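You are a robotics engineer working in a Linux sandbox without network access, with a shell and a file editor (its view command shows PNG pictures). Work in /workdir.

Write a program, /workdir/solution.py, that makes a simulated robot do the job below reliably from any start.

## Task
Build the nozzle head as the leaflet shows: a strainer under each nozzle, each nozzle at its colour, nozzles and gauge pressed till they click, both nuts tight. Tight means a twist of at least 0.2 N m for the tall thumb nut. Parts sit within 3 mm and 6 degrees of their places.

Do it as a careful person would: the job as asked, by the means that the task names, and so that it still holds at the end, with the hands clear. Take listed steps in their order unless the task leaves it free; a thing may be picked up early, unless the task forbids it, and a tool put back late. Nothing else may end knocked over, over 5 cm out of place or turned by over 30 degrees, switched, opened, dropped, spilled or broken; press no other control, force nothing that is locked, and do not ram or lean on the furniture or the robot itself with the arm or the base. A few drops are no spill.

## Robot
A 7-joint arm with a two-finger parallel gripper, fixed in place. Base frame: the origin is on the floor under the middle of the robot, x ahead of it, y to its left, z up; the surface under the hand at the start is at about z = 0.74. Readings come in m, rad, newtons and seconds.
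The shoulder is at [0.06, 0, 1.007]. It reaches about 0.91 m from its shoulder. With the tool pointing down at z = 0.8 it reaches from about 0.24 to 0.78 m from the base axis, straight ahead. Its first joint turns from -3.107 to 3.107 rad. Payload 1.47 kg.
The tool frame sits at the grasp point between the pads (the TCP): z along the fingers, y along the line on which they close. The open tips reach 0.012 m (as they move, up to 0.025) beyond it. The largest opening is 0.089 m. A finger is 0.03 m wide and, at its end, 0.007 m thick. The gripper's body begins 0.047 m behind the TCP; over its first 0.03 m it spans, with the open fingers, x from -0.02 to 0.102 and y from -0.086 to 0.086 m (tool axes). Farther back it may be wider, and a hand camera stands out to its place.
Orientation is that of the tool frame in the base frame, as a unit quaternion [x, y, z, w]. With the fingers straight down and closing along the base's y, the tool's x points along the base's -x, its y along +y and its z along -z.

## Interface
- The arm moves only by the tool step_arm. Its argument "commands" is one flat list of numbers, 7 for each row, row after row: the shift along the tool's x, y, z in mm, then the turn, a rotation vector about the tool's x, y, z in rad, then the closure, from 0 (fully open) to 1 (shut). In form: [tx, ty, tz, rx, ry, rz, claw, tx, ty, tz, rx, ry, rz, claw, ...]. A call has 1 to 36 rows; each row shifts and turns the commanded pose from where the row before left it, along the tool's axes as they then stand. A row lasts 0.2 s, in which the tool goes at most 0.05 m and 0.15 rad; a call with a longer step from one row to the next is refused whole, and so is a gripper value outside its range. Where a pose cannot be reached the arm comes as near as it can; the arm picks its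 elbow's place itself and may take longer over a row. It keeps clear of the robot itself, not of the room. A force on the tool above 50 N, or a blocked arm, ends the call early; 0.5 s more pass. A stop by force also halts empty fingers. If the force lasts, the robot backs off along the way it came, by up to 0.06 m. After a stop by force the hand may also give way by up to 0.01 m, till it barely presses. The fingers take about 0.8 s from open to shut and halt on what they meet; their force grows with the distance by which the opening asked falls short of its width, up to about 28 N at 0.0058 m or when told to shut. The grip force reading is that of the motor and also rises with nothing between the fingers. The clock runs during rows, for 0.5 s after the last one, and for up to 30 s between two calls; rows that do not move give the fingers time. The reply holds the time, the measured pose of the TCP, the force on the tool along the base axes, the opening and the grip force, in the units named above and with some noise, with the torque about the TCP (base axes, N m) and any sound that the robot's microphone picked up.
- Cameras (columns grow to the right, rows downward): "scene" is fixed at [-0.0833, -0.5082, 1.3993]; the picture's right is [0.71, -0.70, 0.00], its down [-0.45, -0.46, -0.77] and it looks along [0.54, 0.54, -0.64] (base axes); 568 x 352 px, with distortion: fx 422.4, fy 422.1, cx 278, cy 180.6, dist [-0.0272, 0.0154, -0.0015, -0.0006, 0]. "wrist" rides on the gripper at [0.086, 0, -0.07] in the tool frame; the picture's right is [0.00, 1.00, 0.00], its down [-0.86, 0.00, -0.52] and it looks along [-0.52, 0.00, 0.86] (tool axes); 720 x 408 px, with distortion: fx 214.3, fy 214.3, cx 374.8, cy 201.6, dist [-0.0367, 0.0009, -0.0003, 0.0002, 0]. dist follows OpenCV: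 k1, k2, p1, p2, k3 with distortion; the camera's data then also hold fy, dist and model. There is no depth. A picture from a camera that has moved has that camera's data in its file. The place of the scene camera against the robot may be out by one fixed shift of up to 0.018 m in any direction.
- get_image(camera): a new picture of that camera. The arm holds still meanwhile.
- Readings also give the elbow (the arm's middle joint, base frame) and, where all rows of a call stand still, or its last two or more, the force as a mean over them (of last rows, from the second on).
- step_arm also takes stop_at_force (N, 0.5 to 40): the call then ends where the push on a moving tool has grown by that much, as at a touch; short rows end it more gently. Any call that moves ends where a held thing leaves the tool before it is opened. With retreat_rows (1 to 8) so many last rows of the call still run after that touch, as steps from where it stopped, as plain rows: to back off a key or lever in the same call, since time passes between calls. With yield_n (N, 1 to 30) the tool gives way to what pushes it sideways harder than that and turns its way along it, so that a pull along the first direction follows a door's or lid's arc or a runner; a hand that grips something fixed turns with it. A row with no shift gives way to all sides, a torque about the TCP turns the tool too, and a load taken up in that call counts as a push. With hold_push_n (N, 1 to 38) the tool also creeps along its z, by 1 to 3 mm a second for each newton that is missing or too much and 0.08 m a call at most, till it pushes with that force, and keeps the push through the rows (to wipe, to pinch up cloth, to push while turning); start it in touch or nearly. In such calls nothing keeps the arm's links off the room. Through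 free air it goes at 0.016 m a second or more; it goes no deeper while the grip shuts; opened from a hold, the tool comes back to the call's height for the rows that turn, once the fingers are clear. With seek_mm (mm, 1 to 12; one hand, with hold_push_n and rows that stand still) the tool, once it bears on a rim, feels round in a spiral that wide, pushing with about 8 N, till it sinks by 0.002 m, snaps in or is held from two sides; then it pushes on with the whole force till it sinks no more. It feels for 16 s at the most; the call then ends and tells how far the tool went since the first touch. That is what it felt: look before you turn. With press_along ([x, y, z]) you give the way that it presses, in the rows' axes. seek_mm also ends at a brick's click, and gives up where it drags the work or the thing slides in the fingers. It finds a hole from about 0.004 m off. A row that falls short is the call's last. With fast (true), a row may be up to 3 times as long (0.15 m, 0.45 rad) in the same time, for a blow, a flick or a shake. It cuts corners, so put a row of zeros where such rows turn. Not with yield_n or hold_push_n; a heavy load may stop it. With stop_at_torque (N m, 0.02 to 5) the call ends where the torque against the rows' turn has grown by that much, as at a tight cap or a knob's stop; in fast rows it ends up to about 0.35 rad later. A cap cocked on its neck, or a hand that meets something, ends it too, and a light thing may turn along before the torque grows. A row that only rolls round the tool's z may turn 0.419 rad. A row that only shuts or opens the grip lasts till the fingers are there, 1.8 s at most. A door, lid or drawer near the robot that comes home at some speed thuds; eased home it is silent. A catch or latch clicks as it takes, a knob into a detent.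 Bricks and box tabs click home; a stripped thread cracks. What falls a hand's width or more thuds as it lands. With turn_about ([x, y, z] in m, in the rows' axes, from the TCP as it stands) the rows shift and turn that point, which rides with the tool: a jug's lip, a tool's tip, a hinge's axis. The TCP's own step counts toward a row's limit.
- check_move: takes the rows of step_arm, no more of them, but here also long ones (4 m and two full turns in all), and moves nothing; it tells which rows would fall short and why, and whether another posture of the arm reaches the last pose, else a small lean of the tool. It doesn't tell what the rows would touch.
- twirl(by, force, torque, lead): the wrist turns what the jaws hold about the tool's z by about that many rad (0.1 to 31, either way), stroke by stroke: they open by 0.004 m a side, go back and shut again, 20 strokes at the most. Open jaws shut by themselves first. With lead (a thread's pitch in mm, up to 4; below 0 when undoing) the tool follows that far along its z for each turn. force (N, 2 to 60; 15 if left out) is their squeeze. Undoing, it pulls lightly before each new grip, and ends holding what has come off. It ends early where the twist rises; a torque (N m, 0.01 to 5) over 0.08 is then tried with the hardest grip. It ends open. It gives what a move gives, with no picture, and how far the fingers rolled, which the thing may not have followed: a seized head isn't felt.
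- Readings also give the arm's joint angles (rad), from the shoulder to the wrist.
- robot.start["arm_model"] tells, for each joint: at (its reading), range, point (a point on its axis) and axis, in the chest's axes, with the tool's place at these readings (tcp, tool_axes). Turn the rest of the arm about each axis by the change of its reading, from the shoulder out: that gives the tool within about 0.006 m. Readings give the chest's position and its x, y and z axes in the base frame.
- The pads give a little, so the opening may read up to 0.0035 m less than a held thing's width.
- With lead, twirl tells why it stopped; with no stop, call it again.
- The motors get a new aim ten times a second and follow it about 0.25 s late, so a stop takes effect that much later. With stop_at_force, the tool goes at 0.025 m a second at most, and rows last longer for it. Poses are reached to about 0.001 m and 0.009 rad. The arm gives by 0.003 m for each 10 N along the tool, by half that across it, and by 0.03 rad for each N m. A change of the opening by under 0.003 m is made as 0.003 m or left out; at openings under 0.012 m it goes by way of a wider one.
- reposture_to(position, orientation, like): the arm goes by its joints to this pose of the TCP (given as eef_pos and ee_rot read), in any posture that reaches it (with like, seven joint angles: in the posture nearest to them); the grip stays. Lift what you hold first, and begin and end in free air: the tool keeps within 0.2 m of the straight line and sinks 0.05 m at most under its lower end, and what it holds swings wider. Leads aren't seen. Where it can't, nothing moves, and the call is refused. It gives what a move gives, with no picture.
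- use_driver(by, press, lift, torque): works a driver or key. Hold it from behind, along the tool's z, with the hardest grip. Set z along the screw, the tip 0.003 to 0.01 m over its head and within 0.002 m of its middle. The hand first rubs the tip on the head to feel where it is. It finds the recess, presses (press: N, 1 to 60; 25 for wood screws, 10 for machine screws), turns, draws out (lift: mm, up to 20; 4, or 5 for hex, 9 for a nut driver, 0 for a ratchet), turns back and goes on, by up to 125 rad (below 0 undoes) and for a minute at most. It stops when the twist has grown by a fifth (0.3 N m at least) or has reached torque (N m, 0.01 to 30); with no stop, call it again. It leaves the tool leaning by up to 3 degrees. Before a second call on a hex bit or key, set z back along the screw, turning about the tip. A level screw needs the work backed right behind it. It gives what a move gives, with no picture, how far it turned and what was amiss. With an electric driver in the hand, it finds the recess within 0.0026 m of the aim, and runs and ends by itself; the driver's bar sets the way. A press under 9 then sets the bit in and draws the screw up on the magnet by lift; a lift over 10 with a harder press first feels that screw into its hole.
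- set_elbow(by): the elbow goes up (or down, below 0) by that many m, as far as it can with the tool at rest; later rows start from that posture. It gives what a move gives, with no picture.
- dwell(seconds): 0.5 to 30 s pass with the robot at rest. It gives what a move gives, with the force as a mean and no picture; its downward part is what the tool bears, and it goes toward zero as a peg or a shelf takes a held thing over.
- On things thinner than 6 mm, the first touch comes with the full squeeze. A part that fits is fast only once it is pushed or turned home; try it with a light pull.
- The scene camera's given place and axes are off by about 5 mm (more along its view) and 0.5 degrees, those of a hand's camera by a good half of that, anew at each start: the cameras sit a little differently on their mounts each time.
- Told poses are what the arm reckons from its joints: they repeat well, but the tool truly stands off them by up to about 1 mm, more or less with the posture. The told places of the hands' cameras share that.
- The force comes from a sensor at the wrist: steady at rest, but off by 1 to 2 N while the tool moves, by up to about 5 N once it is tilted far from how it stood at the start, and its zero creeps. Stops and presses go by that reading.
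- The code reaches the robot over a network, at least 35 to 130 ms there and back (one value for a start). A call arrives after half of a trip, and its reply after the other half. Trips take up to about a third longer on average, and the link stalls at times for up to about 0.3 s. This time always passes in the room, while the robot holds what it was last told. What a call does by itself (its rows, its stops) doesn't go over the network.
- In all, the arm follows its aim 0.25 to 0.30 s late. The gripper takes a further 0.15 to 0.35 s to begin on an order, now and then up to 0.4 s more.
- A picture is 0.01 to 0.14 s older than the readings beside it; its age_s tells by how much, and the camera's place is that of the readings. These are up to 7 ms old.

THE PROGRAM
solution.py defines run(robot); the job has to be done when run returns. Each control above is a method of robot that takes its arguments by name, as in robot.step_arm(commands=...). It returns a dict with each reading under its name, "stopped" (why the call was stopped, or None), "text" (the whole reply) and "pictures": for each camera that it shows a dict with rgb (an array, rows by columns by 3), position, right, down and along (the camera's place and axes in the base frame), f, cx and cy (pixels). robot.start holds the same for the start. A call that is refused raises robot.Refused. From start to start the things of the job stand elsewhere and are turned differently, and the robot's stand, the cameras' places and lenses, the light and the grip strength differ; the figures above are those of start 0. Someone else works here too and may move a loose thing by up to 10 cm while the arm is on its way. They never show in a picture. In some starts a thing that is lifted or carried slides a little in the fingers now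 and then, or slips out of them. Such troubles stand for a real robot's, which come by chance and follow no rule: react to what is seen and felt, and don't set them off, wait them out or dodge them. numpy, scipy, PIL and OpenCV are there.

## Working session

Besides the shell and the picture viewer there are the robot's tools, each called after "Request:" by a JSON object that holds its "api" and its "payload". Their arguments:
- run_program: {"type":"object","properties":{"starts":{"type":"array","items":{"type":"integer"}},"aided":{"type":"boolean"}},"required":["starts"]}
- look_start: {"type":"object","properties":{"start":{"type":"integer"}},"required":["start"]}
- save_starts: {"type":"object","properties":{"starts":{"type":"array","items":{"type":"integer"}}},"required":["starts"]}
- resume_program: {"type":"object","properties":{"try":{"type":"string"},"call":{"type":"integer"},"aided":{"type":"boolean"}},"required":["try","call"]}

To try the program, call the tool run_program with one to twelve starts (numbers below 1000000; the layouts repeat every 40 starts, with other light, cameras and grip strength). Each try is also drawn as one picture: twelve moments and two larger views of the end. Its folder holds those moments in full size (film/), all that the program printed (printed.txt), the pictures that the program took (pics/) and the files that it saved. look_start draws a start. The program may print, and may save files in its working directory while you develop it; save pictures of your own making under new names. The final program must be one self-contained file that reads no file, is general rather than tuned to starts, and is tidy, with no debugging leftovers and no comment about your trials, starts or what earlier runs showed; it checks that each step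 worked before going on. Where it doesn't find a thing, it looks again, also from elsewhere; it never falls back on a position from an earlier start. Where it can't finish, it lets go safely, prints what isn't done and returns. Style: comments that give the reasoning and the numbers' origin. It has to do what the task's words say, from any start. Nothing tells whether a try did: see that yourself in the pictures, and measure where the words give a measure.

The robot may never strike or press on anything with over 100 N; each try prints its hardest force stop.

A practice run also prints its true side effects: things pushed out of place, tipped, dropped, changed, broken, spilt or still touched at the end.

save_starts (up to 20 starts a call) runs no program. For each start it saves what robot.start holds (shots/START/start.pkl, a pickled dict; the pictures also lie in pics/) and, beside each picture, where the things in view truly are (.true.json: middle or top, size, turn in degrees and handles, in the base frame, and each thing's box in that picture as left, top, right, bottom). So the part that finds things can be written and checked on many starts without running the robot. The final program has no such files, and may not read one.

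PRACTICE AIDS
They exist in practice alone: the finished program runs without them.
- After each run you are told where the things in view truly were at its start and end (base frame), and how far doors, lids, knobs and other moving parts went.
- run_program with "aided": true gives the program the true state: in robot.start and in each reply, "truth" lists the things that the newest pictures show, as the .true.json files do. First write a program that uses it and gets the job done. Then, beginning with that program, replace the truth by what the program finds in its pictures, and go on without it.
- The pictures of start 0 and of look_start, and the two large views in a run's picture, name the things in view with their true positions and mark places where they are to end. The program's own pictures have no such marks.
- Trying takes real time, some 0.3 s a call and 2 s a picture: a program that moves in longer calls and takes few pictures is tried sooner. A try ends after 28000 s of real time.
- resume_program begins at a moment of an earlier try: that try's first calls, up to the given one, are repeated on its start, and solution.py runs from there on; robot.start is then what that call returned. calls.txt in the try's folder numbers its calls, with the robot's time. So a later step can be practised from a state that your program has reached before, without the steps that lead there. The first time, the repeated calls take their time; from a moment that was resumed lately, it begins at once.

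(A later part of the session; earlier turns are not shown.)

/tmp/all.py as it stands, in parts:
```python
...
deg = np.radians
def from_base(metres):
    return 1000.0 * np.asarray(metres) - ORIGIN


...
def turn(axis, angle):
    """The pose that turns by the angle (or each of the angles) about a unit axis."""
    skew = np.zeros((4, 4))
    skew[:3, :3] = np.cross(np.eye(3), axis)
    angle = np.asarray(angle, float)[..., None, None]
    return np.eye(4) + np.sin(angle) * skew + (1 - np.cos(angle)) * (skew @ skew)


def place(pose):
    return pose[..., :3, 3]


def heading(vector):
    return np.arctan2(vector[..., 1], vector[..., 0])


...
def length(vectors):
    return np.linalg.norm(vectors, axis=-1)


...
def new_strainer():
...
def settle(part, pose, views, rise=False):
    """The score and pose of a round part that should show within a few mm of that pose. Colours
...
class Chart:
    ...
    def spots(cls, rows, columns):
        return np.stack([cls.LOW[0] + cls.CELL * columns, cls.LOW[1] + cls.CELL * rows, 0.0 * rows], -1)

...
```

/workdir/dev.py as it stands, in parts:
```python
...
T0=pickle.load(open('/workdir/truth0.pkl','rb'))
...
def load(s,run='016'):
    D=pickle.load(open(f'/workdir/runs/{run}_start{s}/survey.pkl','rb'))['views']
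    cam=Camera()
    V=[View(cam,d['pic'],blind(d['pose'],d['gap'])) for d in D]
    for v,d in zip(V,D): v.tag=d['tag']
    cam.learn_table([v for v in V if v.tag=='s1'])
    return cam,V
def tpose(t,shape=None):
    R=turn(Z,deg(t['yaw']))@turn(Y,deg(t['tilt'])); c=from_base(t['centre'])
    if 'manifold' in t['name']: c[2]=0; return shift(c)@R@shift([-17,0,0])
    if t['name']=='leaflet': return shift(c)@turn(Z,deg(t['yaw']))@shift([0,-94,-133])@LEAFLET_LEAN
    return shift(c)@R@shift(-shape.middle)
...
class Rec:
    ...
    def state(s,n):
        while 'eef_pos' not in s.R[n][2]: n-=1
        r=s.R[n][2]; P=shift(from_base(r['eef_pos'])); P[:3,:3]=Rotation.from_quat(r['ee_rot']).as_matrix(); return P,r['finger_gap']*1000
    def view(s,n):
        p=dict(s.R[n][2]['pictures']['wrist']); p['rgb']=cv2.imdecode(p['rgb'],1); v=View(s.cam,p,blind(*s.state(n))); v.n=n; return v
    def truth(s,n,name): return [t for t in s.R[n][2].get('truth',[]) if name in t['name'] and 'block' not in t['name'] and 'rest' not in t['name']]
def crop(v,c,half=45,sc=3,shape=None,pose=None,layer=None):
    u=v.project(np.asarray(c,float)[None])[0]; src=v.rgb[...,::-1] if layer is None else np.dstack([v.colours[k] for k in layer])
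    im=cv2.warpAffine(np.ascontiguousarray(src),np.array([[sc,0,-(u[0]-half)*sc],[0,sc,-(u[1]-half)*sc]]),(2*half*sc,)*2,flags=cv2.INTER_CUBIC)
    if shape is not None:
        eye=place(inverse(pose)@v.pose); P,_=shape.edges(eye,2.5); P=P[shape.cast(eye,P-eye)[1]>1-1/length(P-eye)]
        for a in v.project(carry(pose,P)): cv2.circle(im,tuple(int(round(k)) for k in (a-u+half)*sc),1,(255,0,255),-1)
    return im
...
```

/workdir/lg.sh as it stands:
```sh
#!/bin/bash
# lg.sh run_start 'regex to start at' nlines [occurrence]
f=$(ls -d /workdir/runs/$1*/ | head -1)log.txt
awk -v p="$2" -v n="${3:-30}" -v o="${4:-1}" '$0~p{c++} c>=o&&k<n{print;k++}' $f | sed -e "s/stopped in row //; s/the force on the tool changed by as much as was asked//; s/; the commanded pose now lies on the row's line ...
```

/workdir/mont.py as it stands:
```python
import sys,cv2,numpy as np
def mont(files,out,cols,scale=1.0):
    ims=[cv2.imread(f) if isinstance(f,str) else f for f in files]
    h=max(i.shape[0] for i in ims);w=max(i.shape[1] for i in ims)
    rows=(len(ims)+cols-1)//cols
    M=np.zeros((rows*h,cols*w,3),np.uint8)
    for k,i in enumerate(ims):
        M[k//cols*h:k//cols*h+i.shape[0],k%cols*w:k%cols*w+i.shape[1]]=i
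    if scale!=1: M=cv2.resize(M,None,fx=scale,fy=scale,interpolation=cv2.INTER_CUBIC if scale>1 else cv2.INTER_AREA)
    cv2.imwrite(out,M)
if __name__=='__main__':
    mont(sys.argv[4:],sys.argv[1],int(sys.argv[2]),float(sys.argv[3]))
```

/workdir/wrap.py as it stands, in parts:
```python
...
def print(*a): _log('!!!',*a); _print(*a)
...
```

View /tmp/a.png

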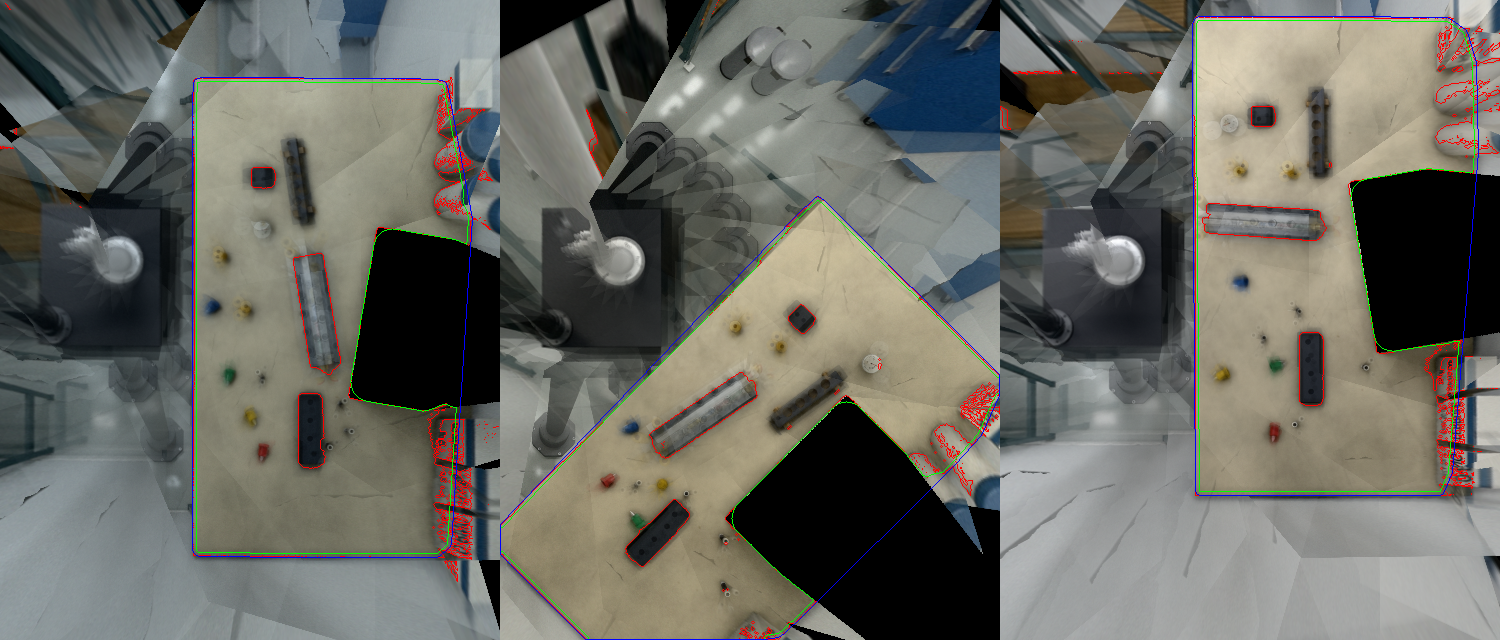

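```bash
cd /workdir && cat > t73.py <<'E'
from dev import *
out=[]
for s,T in (T0.items() if isinstance(T0,dict) else enumerate(T0)):
    b=[t for t in T if 'block' in t['name']]
    if not b: print(s,'no block'); continue
    b=b[0]; n=turn(Z,deg(45 if abs(b['yaw']+45)<10 else 0))[:3,0]; off=(170 if 'gauge' in b['name'] else 288)-from_base(b['centre'])@n
    d=[(round(from_base(t['centre'])@n+off),t['name'][-8:]) for t in T if t['name']!='leaflet']
    L=[round(from_base(t['centre'])@n+off) for t in T if t['name']=='leaflet']
    out.append((max(d),s,round(-off),L))
print(sorted(out,reverse=True))
for run in ('027_start13','027_start32','027_start38'):
    w,im=pickle.load(open(f'/tmp/w_{run}.pkl','rb')); c=w.spots[w.table]; near=c[length(c).argmin()]; print(near,length(near),np.degrees(heading(near)), np.degrees(heading(c[length(c)<length(near)+60].mean(0))))
E
python t73.py; for s in 29 30 37 13; do echo == $s; grep "recognise strainer f0" runs/027_start$s/log.txt | grep "ttilt 90" | awk '{$1="";$2="";print}' | sed 's/  */ /g' | grep -E 'err \[ ?-?[0-9]\.' | cut -c1-100 | tail -8; done
```

```text
1 no block
5 no block
7 no block
8 no block
12 no block
15 no block
18 no block
19 no block
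21 no block
28 no block
29 no block
36 no block
38 no block
39 no block
[((497, 'strainer'), 32, 253, [480]), ((479, 'strainer'), 33, 185, []), ((476, 'strainer'), 17, 258, []), ((471, 'strainer'), 22, 187, [528]), ((454, 'strainer'), 35, 135, [452]), ((439, 'strainer'), 9, 137, []), ((432, 'strainer'), 24, 305, []), ((420, 'strainer'), 14, 252, []), ((412, 'strainer'), 4, 353, []), ((410, 'strainer'), 34, 303, []), ((410, 'strainer'), 30, 252, [465]), ((396, 'strainer'), 27, 305, []), ((388, 'strainer'), 10, 297, []), ((382, 'strainer'), 3, 187, [445]), ((381, 'strainer'), 13, 185, [518]), ((372, 'strainer'), 2, 175, []), ((357, 'er plate'), 6, 312, []), ((355, 'strainer'), 25, 187, []), ((355, 'strainer'), 16, 185, [452]), ((349, 'strainer'), 26, 137, [484]), ((344, 'strainer'), 31, 137, []), ((343, 'strainer'), 11, 185, [536]), ((335, 'strainer'), 0, 220, [502]), ((333, 'strainer'), 37, 185, [492]), ((288, 'er plate'), 23, 187, []), ((248, 'er plate'), 20, 283, [233])]
[180.   0.   0.] 180.0 0.0 0.0
[180.  157.5   0. ] 239.1782807865296 41.18592516570965 43.798572997164136
[182.5   0.    0. ] 182.5 0.0 -0.36289700183257984
== 29
 148s] recognise strainer f0 0.62 at [300. 489. 6.] tilt 90 err [ 0.2 -0. -0.2] ttilt 90 dyaw -90.4
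 recognise strainer f0 0.01 at [848. 195. 6.] tilt 90 err [ 3.706e+02 -1.747e+02 -2.000e-01] ttilt 9
 recognise strainer f0 0.01 at [701. 248. 6.] tilt 90 err [ 2.243e+02 -1.223e+02 -2.000e-01] ttilt 9
 recognise strainer f0 0.49 at [176. 379. 6.] tilt 90 err [ 0. -0.3 -0.2] ttilt 90 dyaw -90.5
 recognise strainer f0 0.17 at [800. -7. 6.] tilt 90 err [ 3.230e+02 -3.766e+02 -2.000e-01] ttilt 90
== 30
 151s] recognise strainer f0 0.57 at [119. 429. 6.] tilt 90 err [-0.1 -0.4 -0.2] ttilt 90 dyaw 89.3
 recognise strainer f0 0.28 at [288. 478. 6.] tilt 90 err [ 0.8 0.3 -0.2] ttilt 90 dyaw -92.1
 recognise strainer f0 0.52 at [151. 470. 6.] tilt 90 err [ 0.1 0. -0.2] ttilt 90 dyaw 92.3
 recognise strainer f0 0.28 at [288. 478. 6.] tilt 90 err [ 0.6 0.2 -0.2] ttilt 90 dyaw -89.8
 recognise strainer f0 0.00 at [719. 273. 6.] tilt 90 err [ 4.318e+02 -2.048e+02 -2.000e-01] ttilt 9
 recognise strainer f0 0.13 at [283. 434. 6.] tilt 90 err [ -3.6 -44.3 -0.2] ttilt 90 dyaw -166.5
 recognise strainer f0 0.27 at [288. 478. 6.] tilt 90 err [ 0.6 0.4 -0.2] ttilt 90 dyaw -94.1
 recognise strainer f0 0.19 at [850. 255. 6.] tilt 90 err [ 5.626e+02 -2.225e+02 -2.000e-01] ttilt 9
== 37
 recognise strainer f0 0.36 at [ 800. -386. 6.] tilt 90 err [ 3.662e+02 -5.098e+02 -2.000e-01] ttilt
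 recognise strainer f0 0.25 at [ 798. -385. 6.] tilt 90 err [ 3.642e+02 -5.086e+02 -2.000e-01] ttilt
 recognise strainer f0 0.27 at [ 811. -388. 6.] tilt 90 err [ 3.772e+02 -5.123e+02 -2.000e-01] ttilt
 recognise strainer f0 0.26 at [ 799. -184. 6.] tilt 90 err [ 3.651e+02 -3.083e+02 -2.000e-01] ttilt
 recognise strainer f0 0.41 at [ 757. -133. 6.] tilt 90 err [ 3.232e+02 -2.570e+02 -2.000e-01] ttilt
 recognise strainer f0 0.40 at [ 757. -133. 6.] tilt 90 err [ 3.230e+02 -2.565e+02 -2.000e-01] ttilt
 recognise strainer f0 0.26 at [ 811. -391. 6.] tilt 90 err [ 3.775e+02 -5.153e+02 -2.000e-01] ttilt
 recognise strainer f0 0.15 at [520. 702. 6.] tilt 90 err [ 8.56e+01 5.78e+02 -2.00e-01] ttilt 90 dy
== 13
 recognise strainer f0 0.42 at [822. -41. 6.] tilt 90 err [ 2.942e+02 -1.103e+02 -2.000e-01] ttilt 9
 recognise strainer f0 0.40 at [822. -41. 6.] tilt 90 err [ 2.939e+02 -1.103e+02 -2.000e-01] ttilt 9
 recognise strainer f0 0.28 at [530. 69. 6.] tilt 90 err [ 1.5 0.4 -0.2] ttilt 90 dyaw 78.6
 recognise strainer f0 0.19 at [ 810. -349. 6.] tilt 90 err [ 2.817e+02 -4.178e+02 -2.000e-01] ttilt
 recognise strainer f0 0.27 at [ 807. -337. 6.] tilt 90 err [ 2.788e+02 -4.061e+02 -2.000e-01] ttilt
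 recognise strainer f0 0.31 at [528. 70. 6.] tilt 90 err [-0.1 1. -0.2] ttilt 90 dyaw -90.4
 recognise strainer f0 0.07 at [ 825. -175. 6.] tilt 90 err [ 2.974e+02 -2.439e+02 -2.000e-01] ttilt
 recognise strainer f0 0.27 at [ 812. -161. 6.] tilt 90 err [ 2.844e+02 -2.298e+02 -2.000e-01] ttilt
```

```bash
cd /workdir && grep -h "MESS" runs/027_start{29,30,37}/log.txt; W=160 ./lg.sh 027_start37 'DROP' 12;  W=190 ./lg.sh 027_start37 'for the green nozzle is not' 14; cat > t74.py <<'E'
from dev import *
ims=[]
for run,c in (('027_start29',[477,370,6]),('027_start37',[434,124,6]),('027_start30',[287,478,6]),('027_start13',[528,69,6])):
    r=Rec(run); c=np.array(c,float)
    ps=[n for n in r.pics if any(length(from_base(t['centre'])-c)<3 for t in r.truth(n,'strainer'))]
    t=[t for t in r.truth(ps[-1],'strainer') if length(from_base(t['centre'])-c)<3][0]; s=new_strainer(); P=tpose(t,s.shape)
    ps=sorted(ps,key=lambda n:length(place(r.state(n)[0])-c))[:14:2]; row=[]
    for n in ps:
        v=r.view(n); im=crop(v,c,32,3); cv2.putText(im,'%.2f'%settle(s,P,[v])[0],(2,16),0,.6,(0,0,255),2); row.append(im)
    ims.append(np.hstack(row+[0*row[0]]*(7-len(row))))
cv2.imwrite('/tmp/a.png',np.vstack(ims))
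E
python t74.py
```

```text
[ 80   148s] MESS strainer L [492. 407.   6.]
[101   179s] MESS green nozzle B [348. 287.  14.]
[ 76   151s] MESS strainer B [293. 467.   6.]
[ 97   184s] MESS red nozzle L [291. 567.  14.]
[ 72   133s] MESS strainer B [446. 119.   6.]
[ 90   161s] MESS red nozzle L [581. 200.  14.]
[131   233s] MESS thumb nut L [574.  93.   8.]
[206 354s] DROP strainer f 0.19 [427. 412. 115.]
[208 357s] !!! Trying again: the strainer has slipped.
[208 357s] recover
[209 358s] ===== strainer 18.0
[213 362s] recognise strainer f0 0.20 at [414. 418. 6.] tilt 90 err [ 6.1 -3.4 -0.2] ttilt 90 dyaw -90.9
[213 362s] recognise strainer f16 0.20 at [415. 420. 15.] tilt 90 err [ 6.5 -0.7 8.6] ttilt 90 dyaw -86.4
[213 362s] sightings strainer [(0.42, 408, 421, 6), (0.35, 319, -4, 6), (0.34, 356, 48, 21), (0.32, 249, -162, 21), (0.32, 190, 411, 6), (0.31, 206, 80, 13), (0
[217 380s] recognise strainer f0 0.45 at [408. 421. 6.] tilt 90 err [-0.2 -0.3 -0.2] ttilt 90 dyaw 89.2
[217 380s] refresh
[217 380s] plan_fitting inf None
[217 380s] plan_staging 7.1 (-58, 32)
[222 391s] follow strainer 0.62 moved [-0.3 -0.2 0. ] at [408. 420. 6.] tilt 90 err [-0.4 -0.6 -0.2] ttilt 90 dyaw 90.2
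[459 840s] !!! Trying again: the strainer for the green nozzle is not in its port.
[459 840s] recover
[463 849s] stop3 | row 6: [] z 34.2 gap 20.0 F [ 0. -0. 1.]
[463 849s] let go
[465 852s] ===== strainer -54.0
[466 852s] follow bar 0.61 moved [0.3 1.8 0. ] at [357. 109. 36.] tilt 0 err [0.3 0.2 0.5] ttilt 0 dyaw -1.1
[468 854s] follow bar 0.75 moved [-0.1 -0.8 0. ] at [357. 108. 36.] tilt 0 err [ 0.2 -0.6 0.5] ttilt 0 dyaw -0.6
[471 860s] follow bar 0.75 moved [0. 0. 0.] at [357. 108. 36.] tilt 0 err [ 0.3 -0.6 0.5] ttilt 0 dyaw -0.5
[471 860s] height_on_seat strainer -54.0 None [-0.0, -0.0, 0.01, -0.12, -0.0, -0.02, -0.03, -0.03, -0.07, -0.12, 0.0, 0.0]
[476 867s] recognise strainer f0 0.25 at [297. 140. 6.] tilt 90 err [-27.2 17.6 -41.2] ttilt 0 dyaw 24.9
[476 867s] recognise strainer f16 0.15 at [298. 114. 25.] tilt 90 err [-25.6 -7.5 -22. ] ttilt 0 dyaw 35.5
[476 867s] recognise strainer f44 0.12 at [291. 133. 48.] tilt 90 err [-33.2 11.2 1. ] ttilt 0 dyaw 71.9
[476 867s] sightings strainer [(0.42, 266, -372, 21), (0.42, 270, -402, 13), (0.4, 284, -372, 21), (0.38, 342, -372, 21), (0.37, 350, -402, 13), (0.36, 422, -403, 13), (0.35, 423, -372, 21)]
[481 887s] recognise strainer f0 0.05 at [ 255. -377. 6.] tilt 90 err [-136. -471.6 -41.2] ttilt 0 dyaw 163.1
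```

View /tmp/a.png

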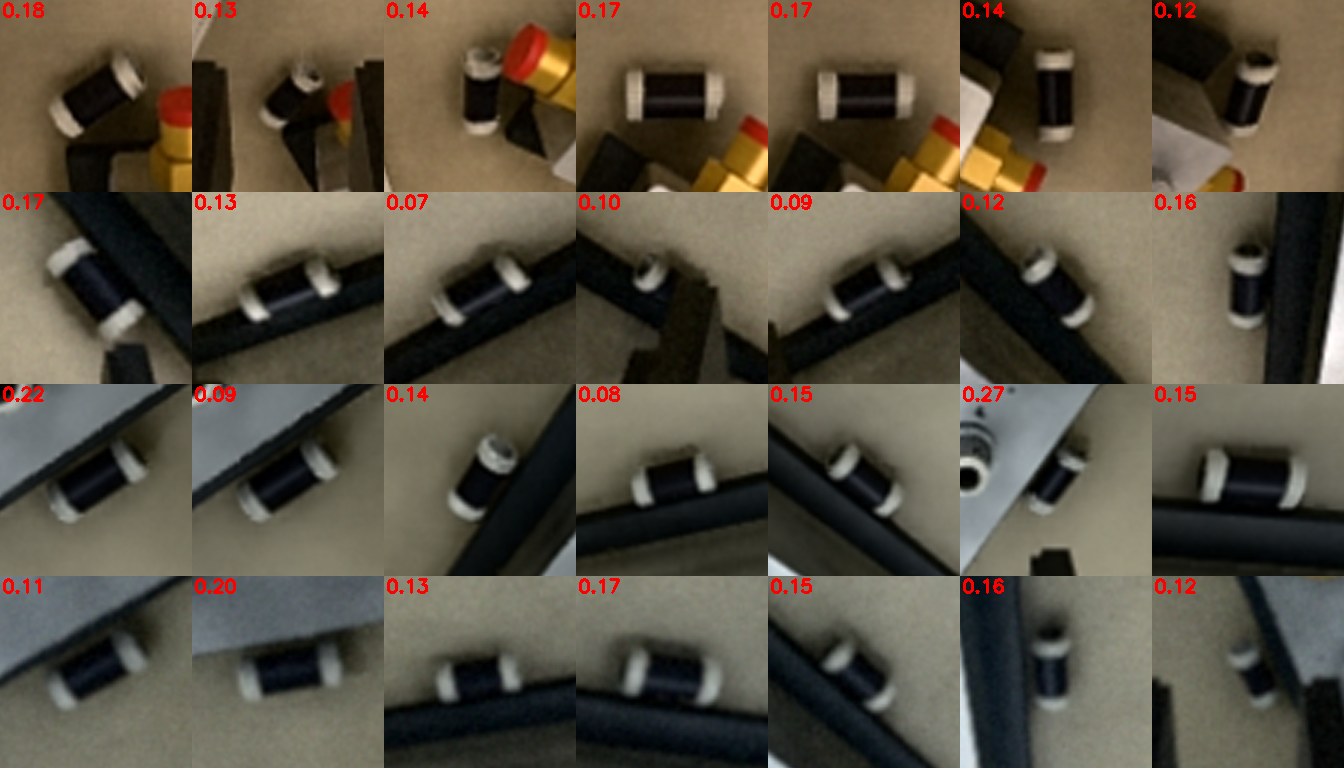

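```bash
cd /workdir && wc -l src/*.py && cat build.sh
```

```text
   176 src/a_geometry.py
   195 src/b_things.py
   397 src/c_vision.py
   180 src/d_arm.py
   489 src/e_world.py
   486 src/f_job.py
  1923 total
#!/bin/bash
cd /workdir; cat src/[0a-f]_*.py > solution.py
[ "$1" = dev ] && cat wrap.py >> solution.py
[ -n "$2" ] && cat $2 >> solution.py
python -c "import ast;ast.parse(open('solution.py').read())" && wc -l solution.py
```

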